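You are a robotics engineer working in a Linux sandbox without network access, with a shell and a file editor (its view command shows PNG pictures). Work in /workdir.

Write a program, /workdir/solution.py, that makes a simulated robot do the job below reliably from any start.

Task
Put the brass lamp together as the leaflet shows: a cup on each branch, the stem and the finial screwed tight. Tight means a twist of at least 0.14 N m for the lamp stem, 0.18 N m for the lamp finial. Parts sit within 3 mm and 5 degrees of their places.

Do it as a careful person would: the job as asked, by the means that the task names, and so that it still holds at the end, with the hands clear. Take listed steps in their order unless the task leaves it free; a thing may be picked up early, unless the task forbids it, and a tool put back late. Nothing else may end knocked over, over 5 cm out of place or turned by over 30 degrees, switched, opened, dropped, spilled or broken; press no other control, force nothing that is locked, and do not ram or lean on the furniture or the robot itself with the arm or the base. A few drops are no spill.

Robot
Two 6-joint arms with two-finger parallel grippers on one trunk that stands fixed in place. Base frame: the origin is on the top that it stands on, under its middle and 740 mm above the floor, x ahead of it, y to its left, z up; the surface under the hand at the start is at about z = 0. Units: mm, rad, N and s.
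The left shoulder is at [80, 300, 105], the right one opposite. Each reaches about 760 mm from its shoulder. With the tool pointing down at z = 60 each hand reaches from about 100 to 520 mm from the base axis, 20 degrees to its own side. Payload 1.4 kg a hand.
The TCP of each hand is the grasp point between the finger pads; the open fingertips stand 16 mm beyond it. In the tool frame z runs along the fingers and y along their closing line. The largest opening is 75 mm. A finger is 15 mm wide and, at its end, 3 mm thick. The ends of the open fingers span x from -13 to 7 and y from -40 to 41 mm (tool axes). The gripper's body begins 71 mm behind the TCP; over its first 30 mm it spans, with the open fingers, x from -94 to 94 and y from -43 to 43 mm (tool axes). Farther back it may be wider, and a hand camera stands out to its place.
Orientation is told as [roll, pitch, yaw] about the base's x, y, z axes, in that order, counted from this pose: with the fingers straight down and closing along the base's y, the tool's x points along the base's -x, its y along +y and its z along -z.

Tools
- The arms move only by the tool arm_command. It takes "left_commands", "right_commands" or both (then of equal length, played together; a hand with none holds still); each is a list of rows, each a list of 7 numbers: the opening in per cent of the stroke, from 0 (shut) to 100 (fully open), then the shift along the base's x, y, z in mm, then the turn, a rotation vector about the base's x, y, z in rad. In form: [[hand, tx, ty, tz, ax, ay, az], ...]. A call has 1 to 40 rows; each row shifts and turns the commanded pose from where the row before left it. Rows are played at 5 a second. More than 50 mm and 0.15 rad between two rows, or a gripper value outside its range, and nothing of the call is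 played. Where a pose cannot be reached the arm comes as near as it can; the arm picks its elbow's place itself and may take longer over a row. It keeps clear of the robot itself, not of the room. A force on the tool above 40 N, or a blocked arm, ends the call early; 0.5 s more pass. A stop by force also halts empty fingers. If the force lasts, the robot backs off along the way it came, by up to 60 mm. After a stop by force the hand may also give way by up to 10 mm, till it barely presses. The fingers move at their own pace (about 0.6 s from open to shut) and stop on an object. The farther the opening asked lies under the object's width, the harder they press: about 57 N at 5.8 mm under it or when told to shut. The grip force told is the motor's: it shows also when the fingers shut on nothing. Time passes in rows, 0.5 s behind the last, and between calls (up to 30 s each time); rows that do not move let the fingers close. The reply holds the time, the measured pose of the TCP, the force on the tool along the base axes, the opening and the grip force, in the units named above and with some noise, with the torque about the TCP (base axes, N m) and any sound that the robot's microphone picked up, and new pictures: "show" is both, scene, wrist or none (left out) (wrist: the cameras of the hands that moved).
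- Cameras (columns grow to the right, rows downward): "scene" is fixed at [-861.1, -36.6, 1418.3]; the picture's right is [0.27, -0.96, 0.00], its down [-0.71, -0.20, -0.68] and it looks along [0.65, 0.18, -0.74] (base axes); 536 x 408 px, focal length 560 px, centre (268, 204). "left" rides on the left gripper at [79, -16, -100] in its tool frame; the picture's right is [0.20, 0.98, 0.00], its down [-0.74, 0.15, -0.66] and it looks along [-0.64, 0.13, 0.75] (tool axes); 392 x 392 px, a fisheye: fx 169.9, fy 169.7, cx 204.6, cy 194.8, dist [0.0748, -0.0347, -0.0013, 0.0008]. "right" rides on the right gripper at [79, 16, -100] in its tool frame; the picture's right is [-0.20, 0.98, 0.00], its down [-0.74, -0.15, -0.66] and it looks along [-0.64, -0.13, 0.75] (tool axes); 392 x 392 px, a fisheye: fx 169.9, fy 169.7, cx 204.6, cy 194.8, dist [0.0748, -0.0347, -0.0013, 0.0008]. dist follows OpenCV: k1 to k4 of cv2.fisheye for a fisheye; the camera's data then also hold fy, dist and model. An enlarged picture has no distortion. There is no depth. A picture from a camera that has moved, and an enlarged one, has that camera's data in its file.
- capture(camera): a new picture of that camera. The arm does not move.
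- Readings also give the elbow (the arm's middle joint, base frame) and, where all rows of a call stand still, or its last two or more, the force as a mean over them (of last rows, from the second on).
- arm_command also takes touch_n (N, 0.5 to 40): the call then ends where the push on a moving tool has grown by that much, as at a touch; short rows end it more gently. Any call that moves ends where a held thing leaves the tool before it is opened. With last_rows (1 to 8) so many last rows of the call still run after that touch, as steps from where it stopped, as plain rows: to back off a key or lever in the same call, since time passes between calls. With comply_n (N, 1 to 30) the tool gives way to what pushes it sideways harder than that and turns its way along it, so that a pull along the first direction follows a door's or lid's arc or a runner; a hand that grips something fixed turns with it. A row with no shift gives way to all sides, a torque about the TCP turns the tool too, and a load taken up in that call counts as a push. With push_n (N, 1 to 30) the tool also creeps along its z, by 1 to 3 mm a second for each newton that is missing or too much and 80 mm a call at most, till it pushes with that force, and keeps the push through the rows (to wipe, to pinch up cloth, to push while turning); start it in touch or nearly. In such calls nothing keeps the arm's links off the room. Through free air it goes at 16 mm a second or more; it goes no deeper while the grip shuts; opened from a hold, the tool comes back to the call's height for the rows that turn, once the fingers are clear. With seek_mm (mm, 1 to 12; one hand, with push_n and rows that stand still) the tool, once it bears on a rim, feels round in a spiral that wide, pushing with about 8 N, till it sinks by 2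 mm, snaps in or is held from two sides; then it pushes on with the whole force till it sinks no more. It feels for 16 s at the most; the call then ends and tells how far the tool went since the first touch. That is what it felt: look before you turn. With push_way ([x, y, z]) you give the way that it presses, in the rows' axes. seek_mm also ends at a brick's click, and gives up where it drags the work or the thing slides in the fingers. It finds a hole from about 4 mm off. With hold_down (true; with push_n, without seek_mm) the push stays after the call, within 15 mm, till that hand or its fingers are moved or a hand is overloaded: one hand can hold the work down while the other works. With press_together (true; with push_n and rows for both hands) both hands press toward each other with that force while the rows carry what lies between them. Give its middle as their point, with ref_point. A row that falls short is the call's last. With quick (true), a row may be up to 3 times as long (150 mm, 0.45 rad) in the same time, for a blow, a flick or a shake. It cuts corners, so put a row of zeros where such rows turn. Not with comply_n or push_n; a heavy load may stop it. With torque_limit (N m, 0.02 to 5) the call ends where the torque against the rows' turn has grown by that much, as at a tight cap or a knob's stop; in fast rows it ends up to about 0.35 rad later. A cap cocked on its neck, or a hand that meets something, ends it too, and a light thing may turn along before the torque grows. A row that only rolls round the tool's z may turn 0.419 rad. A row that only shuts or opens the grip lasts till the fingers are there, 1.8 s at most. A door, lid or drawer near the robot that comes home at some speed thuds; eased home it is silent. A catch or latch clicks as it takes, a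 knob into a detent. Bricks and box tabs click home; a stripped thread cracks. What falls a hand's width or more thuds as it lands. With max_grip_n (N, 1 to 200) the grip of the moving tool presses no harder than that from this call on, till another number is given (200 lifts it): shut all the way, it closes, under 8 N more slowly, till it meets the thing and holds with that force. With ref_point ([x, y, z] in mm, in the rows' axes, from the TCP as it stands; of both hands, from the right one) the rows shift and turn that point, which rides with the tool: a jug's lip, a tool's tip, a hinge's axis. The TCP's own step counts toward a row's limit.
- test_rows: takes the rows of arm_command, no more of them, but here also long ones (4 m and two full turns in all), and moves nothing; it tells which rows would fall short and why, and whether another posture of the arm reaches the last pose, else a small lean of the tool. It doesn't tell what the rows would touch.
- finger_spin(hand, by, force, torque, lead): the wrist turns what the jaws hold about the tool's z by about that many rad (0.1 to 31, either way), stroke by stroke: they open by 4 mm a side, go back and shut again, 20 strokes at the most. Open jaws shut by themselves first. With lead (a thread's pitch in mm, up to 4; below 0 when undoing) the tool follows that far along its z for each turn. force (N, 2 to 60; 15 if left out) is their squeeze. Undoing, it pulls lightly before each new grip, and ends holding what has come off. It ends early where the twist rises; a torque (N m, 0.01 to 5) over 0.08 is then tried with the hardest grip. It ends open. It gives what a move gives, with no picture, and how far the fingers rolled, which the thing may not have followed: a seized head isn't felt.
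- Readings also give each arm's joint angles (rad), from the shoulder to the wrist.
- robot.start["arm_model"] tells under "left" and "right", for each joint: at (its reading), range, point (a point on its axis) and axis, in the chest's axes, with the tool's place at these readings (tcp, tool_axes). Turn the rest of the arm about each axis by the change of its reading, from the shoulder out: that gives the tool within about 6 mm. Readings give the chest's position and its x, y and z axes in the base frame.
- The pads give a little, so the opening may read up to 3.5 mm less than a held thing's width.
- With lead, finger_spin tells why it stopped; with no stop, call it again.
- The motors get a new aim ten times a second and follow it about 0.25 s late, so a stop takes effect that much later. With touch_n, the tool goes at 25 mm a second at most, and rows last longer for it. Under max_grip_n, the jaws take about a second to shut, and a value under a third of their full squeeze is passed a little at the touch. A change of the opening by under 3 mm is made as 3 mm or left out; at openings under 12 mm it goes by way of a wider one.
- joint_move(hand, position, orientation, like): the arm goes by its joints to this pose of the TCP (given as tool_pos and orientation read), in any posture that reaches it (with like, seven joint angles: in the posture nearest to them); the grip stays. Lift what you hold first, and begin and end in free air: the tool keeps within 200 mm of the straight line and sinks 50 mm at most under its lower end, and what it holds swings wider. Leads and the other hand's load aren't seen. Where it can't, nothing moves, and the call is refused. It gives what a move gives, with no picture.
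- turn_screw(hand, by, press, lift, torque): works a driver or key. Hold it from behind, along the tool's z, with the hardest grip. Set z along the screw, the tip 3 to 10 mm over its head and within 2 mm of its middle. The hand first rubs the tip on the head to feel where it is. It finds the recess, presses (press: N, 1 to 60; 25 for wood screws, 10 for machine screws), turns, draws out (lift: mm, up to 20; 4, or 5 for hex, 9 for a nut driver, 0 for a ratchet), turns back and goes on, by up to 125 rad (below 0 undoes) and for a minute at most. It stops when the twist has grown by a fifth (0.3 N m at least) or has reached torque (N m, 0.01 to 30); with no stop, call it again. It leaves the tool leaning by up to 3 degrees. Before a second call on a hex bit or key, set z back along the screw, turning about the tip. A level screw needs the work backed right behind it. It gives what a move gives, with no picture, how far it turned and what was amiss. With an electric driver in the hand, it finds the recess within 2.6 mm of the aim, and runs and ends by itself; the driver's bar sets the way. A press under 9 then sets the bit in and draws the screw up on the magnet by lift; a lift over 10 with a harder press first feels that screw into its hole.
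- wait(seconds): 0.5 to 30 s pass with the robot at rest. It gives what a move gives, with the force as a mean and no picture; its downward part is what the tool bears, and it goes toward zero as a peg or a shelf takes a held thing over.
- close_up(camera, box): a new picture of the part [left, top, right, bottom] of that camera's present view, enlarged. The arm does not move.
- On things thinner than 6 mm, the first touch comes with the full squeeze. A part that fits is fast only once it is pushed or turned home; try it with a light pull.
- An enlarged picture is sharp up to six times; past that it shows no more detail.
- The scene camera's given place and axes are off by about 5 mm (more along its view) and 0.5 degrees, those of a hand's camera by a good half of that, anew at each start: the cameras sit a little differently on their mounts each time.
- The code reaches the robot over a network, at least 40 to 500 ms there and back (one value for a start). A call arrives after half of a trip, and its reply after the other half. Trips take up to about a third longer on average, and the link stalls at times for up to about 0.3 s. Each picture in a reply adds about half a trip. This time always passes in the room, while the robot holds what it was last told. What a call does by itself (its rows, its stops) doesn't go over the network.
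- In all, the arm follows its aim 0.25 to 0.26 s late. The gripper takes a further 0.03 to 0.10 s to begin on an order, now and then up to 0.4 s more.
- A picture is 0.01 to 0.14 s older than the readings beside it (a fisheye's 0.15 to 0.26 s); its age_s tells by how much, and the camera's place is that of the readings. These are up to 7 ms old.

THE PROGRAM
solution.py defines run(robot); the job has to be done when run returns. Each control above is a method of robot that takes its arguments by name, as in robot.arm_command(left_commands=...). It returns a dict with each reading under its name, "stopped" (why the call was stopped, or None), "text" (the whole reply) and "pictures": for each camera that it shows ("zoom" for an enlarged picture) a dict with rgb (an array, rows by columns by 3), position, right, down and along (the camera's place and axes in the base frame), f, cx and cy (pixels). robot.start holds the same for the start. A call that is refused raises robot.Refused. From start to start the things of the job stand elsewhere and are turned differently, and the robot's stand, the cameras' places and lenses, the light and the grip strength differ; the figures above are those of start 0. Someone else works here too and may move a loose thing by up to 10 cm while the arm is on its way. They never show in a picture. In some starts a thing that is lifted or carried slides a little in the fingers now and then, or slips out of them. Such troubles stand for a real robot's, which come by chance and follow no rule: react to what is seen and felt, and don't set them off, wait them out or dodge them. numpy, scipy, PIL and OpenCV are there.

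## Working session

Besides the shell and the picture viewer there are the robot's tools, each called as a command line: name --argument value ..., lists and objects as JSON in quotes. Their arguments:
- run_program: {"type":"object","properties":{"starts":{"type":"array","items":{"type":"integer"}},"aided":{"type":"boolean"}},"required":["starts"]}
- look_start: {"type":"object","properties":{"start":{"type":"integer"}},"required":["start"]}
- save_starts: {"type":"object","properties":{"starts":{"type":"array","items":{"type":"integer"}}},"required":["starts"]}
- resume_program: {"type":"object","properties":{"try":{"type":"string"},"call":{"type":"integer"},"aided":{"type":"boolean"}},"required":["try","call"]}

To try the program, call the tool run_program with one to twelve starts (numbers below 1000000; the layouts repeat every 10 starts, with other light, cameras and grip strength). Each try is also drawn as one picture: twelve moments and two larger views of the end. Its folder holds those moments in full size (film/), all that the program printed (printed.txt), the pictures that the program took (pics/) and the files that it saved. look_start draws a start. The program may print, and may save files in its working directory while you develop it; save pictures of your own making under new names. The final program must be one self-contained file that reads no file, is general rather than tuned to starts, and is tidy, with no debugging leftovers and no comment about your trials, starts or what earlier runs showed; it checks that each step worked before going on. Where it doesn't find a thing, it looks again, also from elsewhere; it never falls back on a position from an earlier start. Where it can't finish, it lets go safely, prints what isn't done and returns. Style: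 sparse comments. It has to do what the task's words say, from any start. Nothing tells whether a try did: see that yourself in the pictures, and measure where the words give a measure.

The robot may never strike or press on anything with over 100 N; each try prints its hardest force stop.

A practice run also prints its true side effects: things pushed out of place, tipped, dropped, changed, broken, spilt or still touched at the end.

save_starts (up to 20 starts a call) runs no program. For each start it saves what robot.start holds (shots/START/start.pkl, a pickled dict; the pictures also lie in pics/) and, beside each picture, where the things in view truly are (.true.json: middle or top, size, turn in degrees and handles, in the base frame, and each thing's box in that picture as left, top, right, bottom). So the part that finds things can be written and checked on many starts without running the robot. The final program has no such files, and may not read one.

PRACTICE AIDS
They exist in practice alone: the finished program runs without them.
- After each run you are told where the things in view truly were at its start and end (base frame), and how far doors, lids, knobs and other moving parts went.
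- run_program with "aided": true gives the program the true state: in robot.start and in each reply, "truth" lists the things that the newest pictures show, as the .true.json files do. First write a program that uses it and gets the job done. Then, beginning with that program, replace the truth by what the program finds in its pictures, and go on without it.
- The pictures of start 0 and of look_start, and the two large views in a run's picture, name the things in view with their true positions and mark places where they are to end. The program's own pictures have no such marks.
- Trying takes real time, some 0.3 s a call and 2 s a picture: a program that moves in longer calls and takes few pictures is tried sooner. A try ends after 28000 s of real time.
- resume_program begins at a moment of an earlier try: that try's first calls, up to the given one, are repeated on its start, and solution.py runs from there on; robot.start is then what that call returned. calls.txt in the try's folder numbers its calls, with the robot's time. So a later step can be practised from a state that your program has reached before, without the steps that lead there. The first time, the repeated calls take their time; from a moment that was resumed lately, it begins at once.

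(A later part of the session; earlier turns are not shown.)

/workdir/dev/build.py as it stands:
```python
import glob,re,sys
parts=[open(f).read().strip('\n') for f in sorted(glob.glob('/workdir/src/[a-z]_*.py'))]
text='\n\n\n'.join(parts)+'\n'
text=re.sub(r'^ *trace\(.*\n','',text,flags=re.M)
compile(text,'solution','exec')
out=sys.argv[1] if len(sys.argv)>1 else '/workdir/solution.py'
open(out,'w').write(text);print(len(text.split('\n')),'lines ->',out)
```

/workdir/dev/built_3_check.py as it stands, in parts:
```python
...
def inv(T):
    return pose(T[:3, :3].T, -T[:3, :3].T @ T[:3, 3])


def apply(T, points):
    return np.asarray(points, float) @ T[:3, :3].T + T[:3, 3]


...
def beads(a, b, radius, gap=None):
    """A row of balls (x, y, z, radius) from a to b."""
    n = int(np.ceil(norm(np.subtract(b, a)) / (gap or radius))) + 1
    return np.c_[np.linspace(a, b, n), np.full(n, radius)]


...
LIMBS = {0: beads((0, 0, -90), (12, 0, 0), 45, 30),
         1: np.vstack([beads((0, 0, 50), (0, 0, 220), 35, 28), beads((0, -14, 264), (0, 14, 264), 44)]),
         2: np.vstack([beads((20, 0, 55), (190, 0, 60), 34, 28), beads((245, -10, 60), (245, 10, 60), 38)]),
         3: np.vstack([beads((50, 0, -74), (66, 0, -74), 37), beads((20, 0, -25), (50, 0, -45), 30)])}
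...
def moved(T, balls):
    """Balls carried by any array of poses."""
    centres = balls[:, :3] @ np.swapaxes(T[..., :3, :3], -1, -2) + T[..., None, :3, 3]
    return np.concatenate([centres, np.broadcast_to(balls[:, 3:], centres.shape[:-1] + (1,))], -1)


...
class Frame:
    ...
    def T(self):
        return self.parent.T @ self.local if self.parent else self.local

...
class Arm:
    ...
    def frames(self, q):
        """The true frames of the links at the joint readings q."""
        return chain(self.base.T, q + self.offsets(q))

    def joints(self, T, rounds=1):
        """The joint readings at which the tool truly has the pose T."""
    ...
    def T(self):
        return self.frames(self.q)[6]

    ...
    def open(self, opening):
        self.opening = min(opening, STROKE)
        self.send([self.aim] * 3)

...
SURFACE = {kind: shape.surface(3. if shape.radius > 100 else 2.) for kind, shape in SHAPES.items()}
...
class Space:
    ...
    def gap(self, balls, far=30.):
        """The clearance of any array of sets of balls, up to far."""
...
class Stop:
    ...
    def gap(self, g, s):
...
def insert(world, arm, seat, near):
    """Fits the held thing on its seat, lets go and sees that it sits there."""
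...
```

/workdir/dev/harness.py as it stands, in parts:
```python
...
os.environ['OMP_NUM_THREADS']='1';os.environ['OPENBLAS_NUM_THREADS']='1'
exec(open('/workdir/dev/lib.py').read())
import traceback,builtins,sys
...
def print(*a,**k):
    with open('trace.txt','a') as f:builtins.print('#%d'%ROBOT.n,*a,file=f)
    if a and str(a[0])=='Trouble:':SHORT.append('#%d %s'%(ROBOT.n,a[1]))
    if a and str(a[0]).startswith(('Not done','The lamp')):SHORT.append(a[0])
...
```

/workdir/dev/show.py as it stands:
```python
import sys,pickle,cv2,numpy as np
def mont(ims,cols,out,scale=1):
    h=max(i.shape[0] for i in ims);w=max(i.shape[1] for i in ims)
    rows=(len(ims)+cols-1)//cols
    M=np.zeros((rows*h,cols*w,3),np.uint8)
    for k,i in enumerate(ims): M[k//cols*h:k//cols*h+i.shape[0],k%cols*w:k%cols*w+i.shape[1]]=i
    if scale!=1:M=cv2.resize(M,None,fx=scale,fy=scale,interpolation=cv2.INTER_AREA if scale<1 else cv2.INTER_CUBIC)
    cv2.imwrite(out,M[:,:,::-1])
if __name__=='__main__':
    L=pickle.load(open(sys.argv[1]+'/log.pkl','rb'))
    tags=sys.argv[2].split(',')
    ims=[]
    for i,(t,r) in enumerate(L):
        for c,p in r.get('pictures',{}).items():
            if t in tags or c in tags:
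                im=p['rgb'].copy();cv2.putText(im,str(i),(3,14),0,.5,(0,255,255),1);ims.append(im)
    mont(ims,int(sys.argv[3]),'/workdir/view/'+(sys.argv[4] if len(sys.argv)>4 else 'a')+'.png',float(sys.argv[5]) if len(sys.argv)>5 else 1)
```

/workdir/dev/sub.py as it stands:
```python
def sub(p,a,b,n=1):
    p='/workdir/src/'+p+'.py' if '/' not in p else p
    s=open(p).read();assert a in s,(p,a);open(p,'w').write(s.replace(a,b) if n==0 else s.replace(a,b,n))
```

```bash
cd /workdir && sed -n '/^class Stop/,/^def let_go/p' solution.py; ls runs/051_start213/pics | tail -60 | head -30; cat dev/pm.py
```

```text
class Stop:
    """The ways an arm can come to a part at the pose T with open fingers, and lift it by rise.

    tools[g, s] is grasp g in its variant s: spun about a round part, or askew on one that will turn into line."""

    def __init__(self, space, grasps, T, rise, askew=False):
        self.space, self.arm, self.grasps, self.T, self.rise = space, space.arm, grasps, T, rise
        kind = grasps.kind
        if kind != 'branch':
            T = T @ pose(rz(heading(T[2, :2]))) @ SPINS
        tools = T.reshape(-1, 4, 4) @ grasps.G[:, None]
        turns = [np.zeros(3)]
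        if askew and (kind == 'branch' or kind in ('stem', 'finial') and abs(self.T[2, 2]) < .5):
            turns += [a * axis for a in SKEWS for axis in ([EZ, self.T[:3, 0]] if kind == 'branch' else [EZ])]
        axes = np.repeat(turns, tools.shape[1], 0)
        self.skew = norm(axes)
        pinch = tools[..., :3, :] @ [0, 0, 9, 1]
        tools = np.array([pose(rot(turn)) @ tools for turn in turns])
        tools[..., :3, 3] += pinch - tools[..., :3, :] @ [0, 0, 9, 1]
        tools = np.concatenate(tools, 1)
        self.tools, self.hope, self.known = tools, np.full(tools.shape[:2], -np.inf), {}
        lowest = (tools[..., 2, :] @ CORNERS.T).min(-1) - np.abs(tools[..., 2, 1]) * (grasps.width[:, None] + PLAY) / 2
        bulk = np.minimum(tools[..., 2, :] @ [-44, 0, -120, 1] - 36, tools[..., 2, :] @ np.r_[self.arm.mount[:3, 3] + [6, 0, -7], 1] - 18)
        aligns = (self.skew == 0) | grasps.flat[:, None] & (np.abs((tools[..., :3, 1] * unit(axes)).sum(-1)) < .5)
        may = np.nonzero((lowest > -1) & (bulk > 0) & aligns)
        room = np.full(len(may[0]), 9.)
        for way in (lambda t: raised(t, rise), lambda t: backed(t, 30), lambda t: t):
            may, room = tuple(k[room > .05] for k in may), room[room > .05]
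            q = self.arm.joints(way(tools[may]), 0)
            room = np.minimum(room, leeway(q))
        self.hope[may] = np.where(room > .05, 16 * np.minimum(room, .25) - 8 * np.abs(tools[may][:, 2, 1]) - 1.5 * np.abs(q[:, 4] - 1.57)
                                  - .6 * np.abs(q[:, 5]) - 18 * self.skew[may[1]] - .15 * np.maximum(20 - bulk[may], 0), -np.inf)
        lever = np.cross(apply(self.T, CENTRES[kind]) - tools[..., :3, :] @ [0, 0, 9, 1], EZ)
        self.hope -= 150 * np.maximum(.01 * MASS[kind] * np.abs((lever * tools[..., :3, 1]).sum(-1)) - .05, 0)
        for F in space.failed:
            apart = 3 - (tools[..., :3, :3] * F[:3, :3]).sum((-1, -2))
            self.hope -= (6 * np.exp(-apart / .12) + 3 * np.exp(-apart / .8)) * (norm(tools[..., :3, 3] - F[:3, 3]) < 30)
        for G in [G for blamed, G in space.blamed if blamed == kind and not grasps.taken]:
            apart = 3 - (grasps.G[:, :3, :3] * G[:3, :3]).sum((1, 2)) + (norm(grasps.G[:, :3, 3] - G[:3, 3]) / 25) ** 2
            self.hope -= 2.5 * np.exp(-apart / .8)[:, None]

    def opening(self, g, s):
        return min(self.grasps.width[g] + PLAY + 30 * self.skew[s], STROKE)

    def gap(self, g, s):
        if (g, s) not in self.known:
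            T, opening = self.tools[g, s], self.opening(g, s)
            way = np.array([T, backed(T, 10), backed(T, 30), raised(T, self.rise)])
            balls = moved(inv(self.T) @ way[:3], hand_balls(opening, self.arm.mount[:3, 3]))
            gap = (TREES[self.grasps.kind].query(balls[..., :3], distance_upper_bound=30)[0] - balls[..., 3]).min() * 1.5
            gap = max(gap, 6) if self.grasps.taken else gap
            for part in (way[:1], way[2:]):
                if gap > 2.5:
                    q = self.arm.joints(part)
                    gap = min(gap, self.space.clearance(q, opening, far=10).min()) if leeway(q).min() > .03 else 0
            self.known[g, s] = gap
        return self.known[g, s]

    def best(self, g, least=-np.inf):
        """The score and the variant that suit grasp g best."""
        top, variant = least, None
        for s in np.argsort(-self.hope[g])[:24]:
            if self.hope[g, s] + 7 <= top + .5 or self.hope[g, s] == -np.inf:
                break
            gap = self.gap(g, s)
            if gap > 2.5 and self.hope[g, s] + .7 * gap > top:
                top, variant = self.hope[g, s] + .7 * gap, s
        return top, variant

    def feasible(self, least=-27.):
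        merit = self.grasps.merit
        return any(self.best(g, least - merit[g])[1] is not None for g in np.argsort(-merit - self.hope.max(1)))


class InHand:
    """Stands for the first stop when the thing is held already."""

    def __init__(self, arm):
        self.arm, self.hope = arm, np.zeros((1, 1))
        self.grasps = Grasps(arm.held.kind, [inv(arm.held.local)], [arm.width], [6], [False], True)

    def best(self, g, least):
        return 7, 0


class Leg:
    """One carry: the grasp g that serves best at both stops, with its variants i and j."""

    def __init__(self, first, second, least=-20.):
        self.first, self.second, self.arm, self.score, self.g = first, second, first.arm, least, None
        merit = first.grasps.merit
        onward = second.hope.max(1) + 0 * merit
        hope = merit + first.hope.max(1) + onward
        for g in np.argsort(-hope):
            if hope[g] + 14 <= self.score + 1:
                break
            a, i = first.best(g, self.score - merit[g] - onward[g] - 7)
            if i is not None:
                b, j = second.best(g, self.score - merit[g] - a)
                if j is not None:
                    self.score, self.g, self.i, self.j = merit[g] + a + b, g, i, j

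    def __bool__(self):
        return self.g is not None


# ---------------------------------------------------------------- picking up and fitting

class Seat:
    """Where a part goes: on host at local, entered from depth above; a thread bites at the height bite."""

    def __init__(self, kind, host, local, depth=0., bite=0.):
        self.kind, self.host, self.local, self.depth, self.bite = kind, host, local, depth, bite
        self.part, self.done = None, False

    @property
    def T(self):
        return self.host.T @ self.local

    def offset(self, thing):
        """A part's sideways offset, its height and its tilt (with its turn, for a branch)."""
        D = inv(self.T) @ thing.T
        return norm(D[:2, 3]), D[2, 3], norm(rotvec(D)) if self.kind == 'branch' else angle(D[:3, 2], EZ)

    def holds(self, thing, height=0.):
        aside, above, tilt = self.offset(thing)
        return aside < 2.5 and -2.5 < above < height + 2 and tilt < 4.5 * DEG


def sight(world, arm, thing):
    """Looks for a thing where it should be, then a little farther round."""
    if world.look(arm, thing)[0]:
        return True
    arm.loosen(8)
    for thing.propped in (thing.propped, True):
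        thing.loosen(thing.freedom(4, 7))
        if world.look(arm, thing)[0] or world.look(None, thing)[0]:
            return True
    return False


def approach(world, arm, thing, tool, opening):
    """Brings the open fingers round a thing; the tool's pose follows what is seen on the way."""
    planned, relative = thing.T, inv(thing.T) @ tool
    arm.opening, world.attempt = opening, tool
    far = arm.joints(np.array([backed(tool, 70), backed(tool, 50)]))
    stages = (70, 30, 12) if leeway(far).min() > .04 and Space(world, arm).clearance(far, opening).min() > 8 else (30, 12)
    travel(world, arm, arm.joints(backed(tool, stages[0])))
    for distance in stages:
        if distance != stages[0]:
            must(arm.glide(backed(thing.T @ relative, distance), rest=1))
        if not (sight(world, arm, thing) if distance == stages[0] else world.look(arm, thing)[0] or sight(world, arm, thing)):
            if not thing.seat:
                world.forget(thing)
            raise Trouble(f'the {thing.kind} is not where it was')
        if thing.moved_from(planned) > 7:
            world.attempt = None
            raise Trouble(f'the {thing.kind} has moved')
    must(arm.glide(thing.T @ relative, mm=4))
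    world.look(arm, thing)
    settle(arm, thing.T @ relative, .8, 3)


def pick(world, leg, thing):
    arm, stop, g = leg.arm, leg.first, leg.g
    approach(world, arm, thing, stop.tools[g, leg.i], stop.opening(g, leg.i))
    if not arm.shut(stop.grasps.width[g]):
        arm.open(max(stop.opening(g, leg.i), arm.width + 6))
        arm.glide(backed(arm.T, 30))
        thing.loosen(thing.freedom(3, 5))
        raise Trouble(f'missed the {thing.kind}')
    askew = stop.skew[leg.i] / DEG
    thing.reset(arm, inv(stop.grasps.G[g]), spread(1.2 + .12 * askew, 2 + .25 * askew))
    thing.moves += 1
    arm.hold(thing)
    must(arm.glide(*[raised(arm.T, stop.rise * k / 4) for k in range(1, 5)], mm=6.5, rest=1))
    check_hold(world, arm, False)
    if norm(rotvec(stop.grasps.G[g] @ thing.local)) > (7 + askew / 2) * DEG and thing.kind == 'branch':
        world.blamed = world.blamed[-5:] + [(thing.kind, stop.grasps.G[g])]


def check_hold(world, arm, strict=True, shaken=False):
    """Sees how the held thing sits in the fingers now; it may have slid on the pads or swung between them."""
    thing = arm.held
    if not arm.still_holds():
        raise Trouble(f'lost the {thing.kind}')
    for mm, degrees, least in ((.4, 1.5, .55), (6, 9, .55), (8, 24, .45))[shaken:]:
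        A = adjoint(inv(thing.local) @ shift(0, 0, 9))
        thing.loosen(A @ spread(mm * np.array([1, .15, 1]), degrees * np.array([.35, 1, .35])) @ A.T)
        seen = mm > 1 and world.look(None, thing, least=.55)[0]
        if world.look(arm, thing, least=least)[0]:
            return
    if strict and not seen:
        raise Trouble(f'cannot see how the {thing.kind} is held')


def over(T, arm, near):
    """The tool's pose that holds the thing at the pose T, a round one spun so that the tool is like near."""
    thing = arm.held
    if thing.kind != 'branch':
        R = T[:3, :3].T @ near[:3, :3] @ thing.local[:3, :3]
        T = T @ pose(rz(np.arctan2(R[1, 0] - R[0, 1], R[0, 0] + R[1, 1])))
    return T @ inv(thing.local)


def bring(world, arm, seat, near):
    """Carries the held thing to just above its seat; returns the tool's pose by the thing's height."""
    def goal(height):
        return over(raised(seat.T, height), arm, near)

    def usable(*heights):
        q = arm.joints(np.array([goal(h) for h in heights]))
        if leeway(q).min() < .01 or Space(world, arm).clearance(q, arm.width + 8).min() < .5:
            raise Trouble(f'the {arm.held.kind} cannot be set down as it is held')

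    world.attempt = near
    usable(0, seat.depth + 16)
    travel(world, arm, arm.joints(goal(seat.depth + 16)))
    check_hold(world, arm, seat.host is not world.table)
    usable(0, seat.depth + 16)
    return goal


def line_up(world, arm, seat, goal):
    thing, host = arm.held, seat.host
    mouth = apply(seat.T, 22 * np.r_[np.eye(3), -np.eye(3)] + [0, 0, seat.depth])
    world.foot.loosen(world.foot.freedom(.3, .3))
    if not (world.look(arm, host)[0] | world.look(None, host)[0]):
        before = world.foot.T
        world.foot.loosen(world.foot.freedom(4, 4))
        if not (follow_foot(world) | world.look(arm, host)[0]) or norm(world.foot.T[:3, 3] - before[:3, 3]) > 12:
            raise Trouble(f'cannot see where the {thing.kind} goes')
    for height in (6, 3):
        settle(arm, goal(seat.depth + height), .8, 2)
        points = np.vstack([mouth, apply(thing.T, thing.shape.hull)])
        view = world.enlarge(None, points)
        afar = world.study(None, view, thing)
        world.study(None, view, host)
        view = world.enlarge(arm, points)
        near = world.study(arm, view, thing, .53)
        world.study(arm, view, host)
        if not near.good or afar.count > 120 and afar.quality < .3:
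            check_hold(world, arm, shaken=True)
    settle(arm, goal(seat.depth + 2), .45)


def work_down(arm, seat, goal, height):
    """Lowers the held thing to a height; where it catches, it is eased round in small circles."""
    for radius in (0, 1.2, 2.2, 3.2):
        T = goal(height - 1.7 - .7 * radius)
        way = [shift(radius * np.cos(a), radius * np.sin(a)) @ T for a in np.arange(20 if radius else 0) * np.pi / 5]
        must(arm.glide(*way, T, mm=1.5 if height > seat.depth - 10 else 3, trust=0, rest=2))
        aside, above, _ = seat.offset(arm.held)
        if aside > 4.5 or above < height + 1.3 and (radius or seat.depth - height > 3):
            return aside < 4.5
    return False


def let_go(arm, away=30):
924_zoom.json
924_zoom.png
932_scene.json
932_scene.png
933_zoom.json
933_zoom.png
934_zoom.json
934_zoom.png
935_zoom.json
935_zoom.png
936_zoom.json
936_zoom.png
937_zoom.json
937_zoom.png
938_zoom.json
938_zoom.png
939_zoom.json
939_zoom.png
940_zoom.json
940_zoom.png
941_zoom.json
941_zoom.png
942_scene.json
942_scene.png
945_zoom.json
945_zoom.png
947_zoom.json
947_zoom.png
949_zoom.json
949_zoom.png
import sys,glob,cv2,os
from show import mont
d,a,b,cols,s=sys.argv[1],int(sys.argv[2]),int(sys.argv[3]),int(sys.argv[4]),float(sys.argv[5])
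ims=[]
for f in sorted(glob.glob(d+'/pics/*.png'),key=lambda f:int(os.path.basename(f).split('_')[0])):
    n=int(os.path.basename(f).split('_')[0])
    if a<=n<=b:
        im=cv2.imread(f)[...,::-1];im=cv2.resize(im,(int(392*s),int(330*s)),interpolation=cv2.INTER_AREA);cv2.putText(im,str(n),(3,14),0,.5,(0,255,255),1);ims.append(im)
mont(ims,cols,'/workdir/view/a.png')
```

```bash
cd /workdir && cat > /tmp/fa.py <<'E'
import sys;sys.path.insert(0,'/workdir/dev')
import harness as H
from harness import *
from builtins import print
w=pickle.load(open('/workdir/runs/051_start213/ck1029.pkl','rb'))
arm=w.arms['left']
pts={t.kind+str(i):apply(t.T,SURFACE[t.kind]) for i,t in enumerate(w.things)}
def rep(q):
    F=arm.frames(q)
    for k in (1,2,3):
        b=moved(F[k],LIMBS[k])
        best=min(((cdist(b[:,:3],p)-b[:,3:]).min(),n,np.unravel_index((cdist(b[:,:3],p)-b[:,3:]).argmin(),(len(b),len(p)))) for n,p in pts.items())
        print('  limb',k,round(best[0],1),best[1],'ball',best[2][0],LIMBS[k][best[2][0]],'pt',pts[best[1]][best[2][1]],'in link',apply(inv(F[k]),pts[best[1]][best[2][1]]))
print('now',arm.q,arm.T[:3,3]);rep(arm.q)
for F in w.failed[-1:]:
    q=arm.joints(F);print('goal',q,F[:3,3]);rep(q)
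E
python /tmp/fa.py; cd dev; python pm.py ../runs/051_start213 1015 1040 4 .8; sed -n 738,760p ../runs/051_start213/trace.txt | cut -c1-200
```

```text
now [-0.43  0.88  1.04  0.69  2.16  0.85] [604.22 129.26  26.96]
  limb 1 71.8 bowl9 ball 9 [  0.  14. 264.  44.] pt [390.79 215.58 232.18] in link [ 85.13  58.45 328.66]
  limb 2 12.8 bowl9 ball 6 [165.71   0.    59.29  34.  ] pt [432.68 162.35 232.13] in link [163.93  26.99  21.14]
  limb 3 67.8 cup11 ball 2 [ 20.   0. -25.  30.] pt [470.71  99.5  154.01] in link [-67.3  -15.28 -66.24]
goal [-0.42  0.88  1.03  0.7   2.15  0.85] [604.32 133.91  24.66]
  limb 1 69.7 bowl9 ball 9 [  0.  14. 264.  44.] pt [390.79 215.58 232.18] in link [ 83.14  55.08 329.71]
  limb 2 9.9 bowl9 ball 6 [165.71   0.    59.29  34.  ] pt [436.43 162.49 232.12] in link [165.92  24.65  23.  ]
  limb 3 68.2 cup11 ball 2 [ 20.   0. -25.  30.] pt [470.71  99.5  154.01] in link [-67.27 -19.85 -65.49]
#1025  [455] left sees finial q0.72 n131 s2.0  [ 0.5 -0.4 -0.6] [-0.1  0.1 -0. ]
#1027    stopped: stopped in row 1 (left hand): the arm was blocked (forearm on something outside); the commanded pose is now the measured one
#1027 Trouble: stopped in row 1 (left hand): the arm was blocked (forearm on something outside); the commanded pose is now the measured one
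#1029 --- checkpoint 1029 t=1455 cpu=99
#1029 scores [[16.0]]
#1029 carry left finial [591. 124.  12.] to [438. 210. 238.] True 16.5 26.0
#1032  [456] left sees finial q0.60 n153 s1.6  [0.  1.1 0.7] [0.3 0.1 0. ]
#1034  [457] left sees finial q0.64 n152 s6.4  [ 0.  -1.7 -2.2] [-0.2  0.1  0. ]
#1034  [458] left sees finial q0.65 n152 s0.9  [-0.7 -1.7 -2.3] [-0.2  0.7 -0. ]
#1036  [459] left sees finial q0.70 n154 s0.6  [-0.1 -0.2  0.1] [-0.1 -0.1  0. ]
#1038  [460] left sees finial q0.77 n193 s0.4  [-0.2  0.1 -0. ] [ 0.  0. -0.]
#1040 gripped 26.0 25.2
#1042  [461] left sees finial q0.69 n178 s0.6  [ 1.4 -0.2 -0.3] [ 0.9 -1.  -0. ]
#1042 in hand [ 1.33 -0.24 -0.3   0.89 -0.98 -0.  ] 25.2 [-4.6  2.7 -1.8]
#1045  [462] left sees finial q0.67 n178 s0.9  [-0.6 -0.1 -0.2] [-0.1  0.9 -0. ]
#1046  [463] left sees stem q0.72 n143 s1.1  [-0.5  0.7 -0. ] [-0.   0.1  0.1]
#1047  [464] scene sees stem q0.00 n0 s0.0 BAD [0. 0. 0.] [0. 0. 0.]
#1050  [465] scene sees finial q0.00 n0 s0.0 BAD [0. 0. 0.] [0. 0. 0.]
#1050  [466] scene sees stem q0.00 n0 s0.0 BAD [0. 0. 0.] [0. 0. 0.]
#1051  [467] left sees finial q0.69 n178 s0.4  [-0.1  0.  -0. ] [-0.  -0.1  0. ]
#1051  [468] left sees stem q0.78 n27 s2.9  [ 0.2 -0.6  0.4] [ 0.4  0.1 -0.1]
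#1054  [469] scene sees finial q0.00 n0 s0.0 BAD [0. 0. 0.] [0. 0. 0.]
#1054  [470] scene sees stem q0.00 n0 s0.0 BAD [0. 0. 0.] [0. 0. 0.]
```

View /workdir/view/a.png

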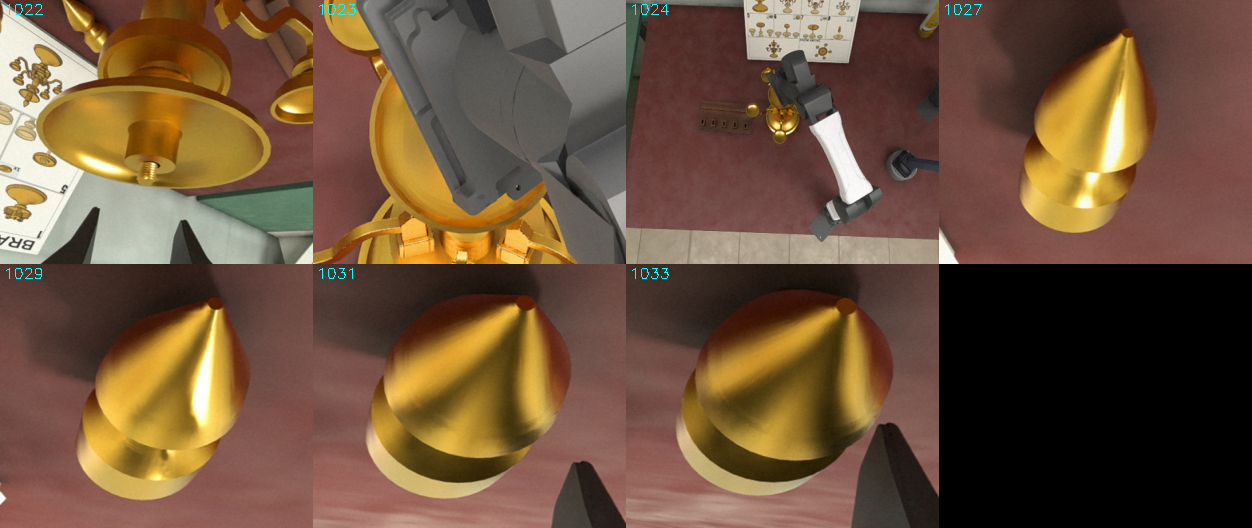

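```bash
cd /workdir && cp -r src dev/src_bak10 && cat > /tmp/ch.py <<'E'
import sys;sys.path.insert(0,'/workdir/dev')
from sub import sub
sub('d_body',"PLINTH = beads(","FOREARM_CORNERS = beads((20, 0, 55), (190, 0, 60), 42, 28)\nPLINTH = beads(")
sub('g_world',"gaps = self.gap(np.concatenate([balls, limbs[1], limbs[2], limbs[3]], 1), far)",
 "gaps = self.gap(np.concatenate([balls, limbs[1], limbs[2], limbs[3], moved(frames[:, 2], FOREARM_CORNERS)], 1), far)")
sub('j_handle',"(twists > need).sum() > 2 or","(twists > need).sum() > 6 or")
E
python /tmp/ch.py; diff -r dev/src_bak10 src; sed -n 1,200p dev/dry.py | head -120; nproc
```

```text
diff -r dev/src_bak10/d_body.py src/d_body.py
84a85
> FOREARM_CORNERS = beads((20, 0, 55), (190, 0, 60), 42, 28)
diff -r dev/src_bak10/g_world.py src/g_world.py
205c205
<         gaps = self.gap(np.concatenate([balls, limbs[1], limbs[2], limbs[3]], 1), far)
---
>         gaps = self.gap(np.concatenate([balls, limbs[1], limbs[2], limbs[3], moved(frames[:, 2], FOREARM_CORNERS)], 1), far)
diff -r dev/src_bak10/j_handle.py src/j_handle.py
225c225
<     return (twists > need).sum() > 2 or (twists > need + .1).sum() > 1
---
>     return (twists > need).sum() > 6 or (twists > need + .1).sum() > 1
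exec(open("lib.py").read());exec(open("sim.py").read().split("if __name__")[0].replace("from lib import *",""))
import sys
def search(w,k):pass
def review(w):pass
def prepare(w,a):a.calibrated=True
def carry(w,t,leg,seat=None):
    T=leg.second.tools[leg.g,leg.j]@inv(leg.first.grasps.G[leg.g]);leg.arm.calibrated=True
    out.append('%s%s%s%s:%.0f'%('' if leg.arm.side=='left' else 'R',t.kind[:3],'' if seat else '(%d,%d>%d,%d,%d,z%d)'%(*t.middle[:2],*T[:2,3],angle(T[:3,2],EZ)/DEG,apply(T,t.shape.hull)[:,2].min()),'' if abs(leg.first.grasps.width[leg.g]-PINCHES[t.kind][0][2])<.1 else '[%d]'%leg.first.grasps.width[leg.g],leg.score))
    t.moves+=1
    if seat:t.reset(seat.host,seat.local,spread(1,1));t.seat=seat;seat.part=t
    else:
        if all(abs(T[2,2]-r[2,2])>.02 for r in RESTS[t.kind]):T=pose(rz(heading(T[:3,2])),T[:3,3]*[1,1,0])@RESTS[t.kind][2 if t.kind=='cup' else 0]
        t.reset(None,T,spread(1,1))
class Raked(Trouble):pass
def travel(w,a,q):
    t=w.rk;out.append('RAKE');t.reset(None,shift(*(-25*unit((t.middle-a.base.T[:3,3])*[1,1,0])))@t.T,spread(1,1));raise Raked('')
_rake=rake
def rake(w,t):w.rk=t;_rake(w,t)
def make_room(*a):pass
def screw(w,a,t,tool,width,arc):out.append('%s arc%d w%d'%(a.side[0],arc/DEG,width))
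def trace(*a):
    if a[0]=='rake':out.append('catch%.0f tilt%.0f %s %d'%(a[2],angle(a[1][:3,2],-EZ)/DEG,a[3][0],a[4]))
def recover(w):pass
Fake.Refused=KeyError
def dry_world(n):
    w=fake_world(n);w.edges=np.array([[1,0,-900],[-1,0,-100],[0,1,-750],[0,-1,-500.]]);w.edges=np.vstack([w.edges,np.r_[-w.planes[0][:2],-w.planes[0][3]+200]])
    w.arms['left'].calibrated=True
    for a in w.arms.values():a.errors[12:15]=[BX,0,0];a.errors[3]=BX/240
    return w
BX=0
if __name__=='__main__':
  for n in sys.argv[1:]:
    if n[0]=='b':BX=float(n[1:]);continue
    w=dry_world(int(n[0]));out=[];t0=time.time()
    if 'u' in n:
        for k in('cup','dish'):
            t=loose(w,k)[0];t.reset(None,shift(*t.middle*[1,1,0])@RESTS[k][1],spread(1,1))
    keep_at(w,clear_round_foot,20);out.append('|%.0fs'%(time.time()-t0));keep_at(w,next_step,50)
    print(n,lacking(w),'%.0fs'%(time.time()-t0),*out,flush=True)
2
```

```bash
cd /workdir/dev && export OMP_NUM_THREADS=1 OPENBLAS_NUM_THREADS=1; (timeout 560 python dry.py b0 0 1 2 3 4 5 6 7 8 9 > /tmp/d0.txt 2>&1 &  timeout 560 python dry.py b-12 0 1 2 3 4 5 6 7 8 9 > /tmp/d1.txt 2>&1; wait); grep -v "^Trouble: $" /tmp/d0.txt | cut -c1-520; echo; grep -v "^Trouble: $" /tmp/d1.txt | cut -c1-60
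```

```text
0 [] 16s cup(133,213>300,580,0,z0):27 |3s bra:30 bra:28 bra:28 bra:25 bra:20 cup:28 cup:28 cup:27 cup:27 cup:24 ste:25 l arc130 w29 dis:21 spa:22 bow:23 fin(668,524>280,580,0,z0)[23]:15 fin[23]:25 l arc90 w26
1 [] 28s |2s bra:29 bra:28 bra:27 bra[22]:21 bra:19 cup:28 cup:28 cup:27 cup:26 cup:24 ste(431,76>374,459,91,z0):25 ste:25 l arc130 w29 dis(146,224>240,580,0,z0):17 dis:22 spa(351,328>280,579,0,z0):15 spa:22 bow:23 fin(674,535>205,554,92,z0)[58]:11 fin:25 l arc100 w26
2 [] 21s catch3 tilt69 l 177 RAKE catch8 tilt60 l 177 RAKE catch11 tilt51 l 177 RAKE fin(731,269>251,580,92,z0)[58]:5 |7s bra:30 bra:28 bra[22]:23 bra[22]:21 bra(796,356>121,542,7,z0):5 bra:28 cup:28 cup:28 cup:27 cup:25 cup:20 ste(690,349>120,-80,0,z0):16 ste:26 l arc130 w29 dis:21 spa:22 bow:23 fin:25 l arc110 w26
3 [] 11s |1s bra[22]:16 bra:29 bra:23 bra[22]:18 bra(772,394>323,580,7,z0)[22]:8 bra[22]:20 cup:28 cup:28 cup:28 cup:28 cup:27 ste:18 l arc130 w29 dis:21 spa:22 bow:23 fin(586,120>108,580,92,z0):17 fin:25 l arc110 w26
4 [] 29s |2s bra:27 bra:27 bra:24 bra[22]:22 bra[22]:17 cup:28 cup:28 cup:27 cup:26 cup(490,37>280,580,0,z0):15 cup:28 ste:19 l arc130 w29 dis:18 spa:22 bow:23 fin(663,269>174,25,92,z0):19 fin:25 l arc110 w26
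5 [] 17s catch2 tilt60 l -176 RAKE catch4 tilt60 l -176 RAKE catch8 tilt60 l -176 RAKE |4s bra:28 bra:28 bra[22]:22 bra[22]:21 bra[22]:19 cup:28 cup:28 cup:27 cup:26 cup:25 ste:17 l arc119 w29 dis:22 spa:21 bow:23 fin(725,349>305,594,92,z0):10 fin:21 l arc100 w26
6 [] 14s |1s bra:29 bra:28 bra:27 bra:26 bra[22]:22 cup:28 cup:28 cup:28 cup:27 Rcup:28 ste:25 l arc130 w29 dis:20 spa:22 Rbow:23 fin:22 l arc110 w26
7 [] 20s |2s bra:30 bra:28 bra:23 bra:23 bra:18 cup:28 cup:28 cup:27 cup:27 cup:25 ste(586,306>374,459,91,z0):25 ste:24 l arc119 w29 dis:22 spa(479,132>260,580,0,z0):22 spa:22 bow:23 fin:20 l arc100 w26
8 [] 14s |1s bra:28 bra:28 bra:25 bra[22]:21 bra[22]:20 cup:28 cup:28 cup:27 cup:27 cup:27 ste(386,38>90,560,91,z0):22 ste:25 l arc119 w29 dis:21 spa(281,307>300,580,0,z0):18 spa:22 bow:23 fin:23 l arc90 w26
9 [] 20s |1s bra:26 bra:26 bra:24 bra:23 bra[22]:22 cup:28 cup:27 cup:27 cup:27 cup:23 ste(214,208>334,459,91,z0):16 ste:25 l arc130 w29 dis:20 spa:22 bow:23 fin(624,208>191,580,92,z0):21 fin:25 l arc110 w26

0 [] 15s cup(133,213>300,580,0,z0):27 |3s bra:30 bra:28 bra:
1 [] 27s |2s bra:29 bra:28 bra:27 bra[22]:20 bra:19 cup:28 c
2 [] 22s catch2 tilt69 l 177 RAKE catch5 tilt63 l 177 RAKE c
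3 [] 14s catch9 tilt75 l -172 RAKE |2s bra:28 bra[22]:22 bra
4 [] 23s |2s bra:27 bra:27 bra[22]:22 bra:21 bra(761,364>281
5 [] 26s catch2 tilt69 l 154 RAKE catch2 tilt57 l -176 RAKE 
6 [] 12s |1s bra:29 bra:28 bra:26 bra:25 bra[22]:22 cup:28 c
7 [] 19s |2s bra:30 bra:28 bra:22 bra:22 bra(707,249>302,498
8 [] 14s |2s bra:29 bra:26 bra:23 bra[22]:22 bra[22]:20 cup:
9 [] 20s |1s bra:26 bra:25 bra:24 bra[22]:22 bra[22]:21 cup:
```

```bash
cd /workdir && python dev/build.py dev/built_4.py && cp dev/built_4.py solution.py && python -m py_compile solution.py && diff dev/built_3.py solution.py
```

```text
2653 lines -> dev/built_4.py
639a640
> FOREARM_CORNERS = beads((20, 0, 55), (190, 0, 60), 42, 28)
1151c1152
<         gaps = self.gap(np.concatenate([balls, limbs[1], limbs[2], limbs[3]], 1), far)
---
>         gaps = self.gap(np.concatenate([balls, limbs[1], limbs[2], limbs[3], moved(frames[:, 2], FOREARM_CORNERS)], 1), far)
1773c1774
<     return (twists > need).sum() > 2 or (twists > need + .1).sum() > 1
---
>     return (twists > need).sum() > 6 or (twists > need + .1).sum() > 1
```

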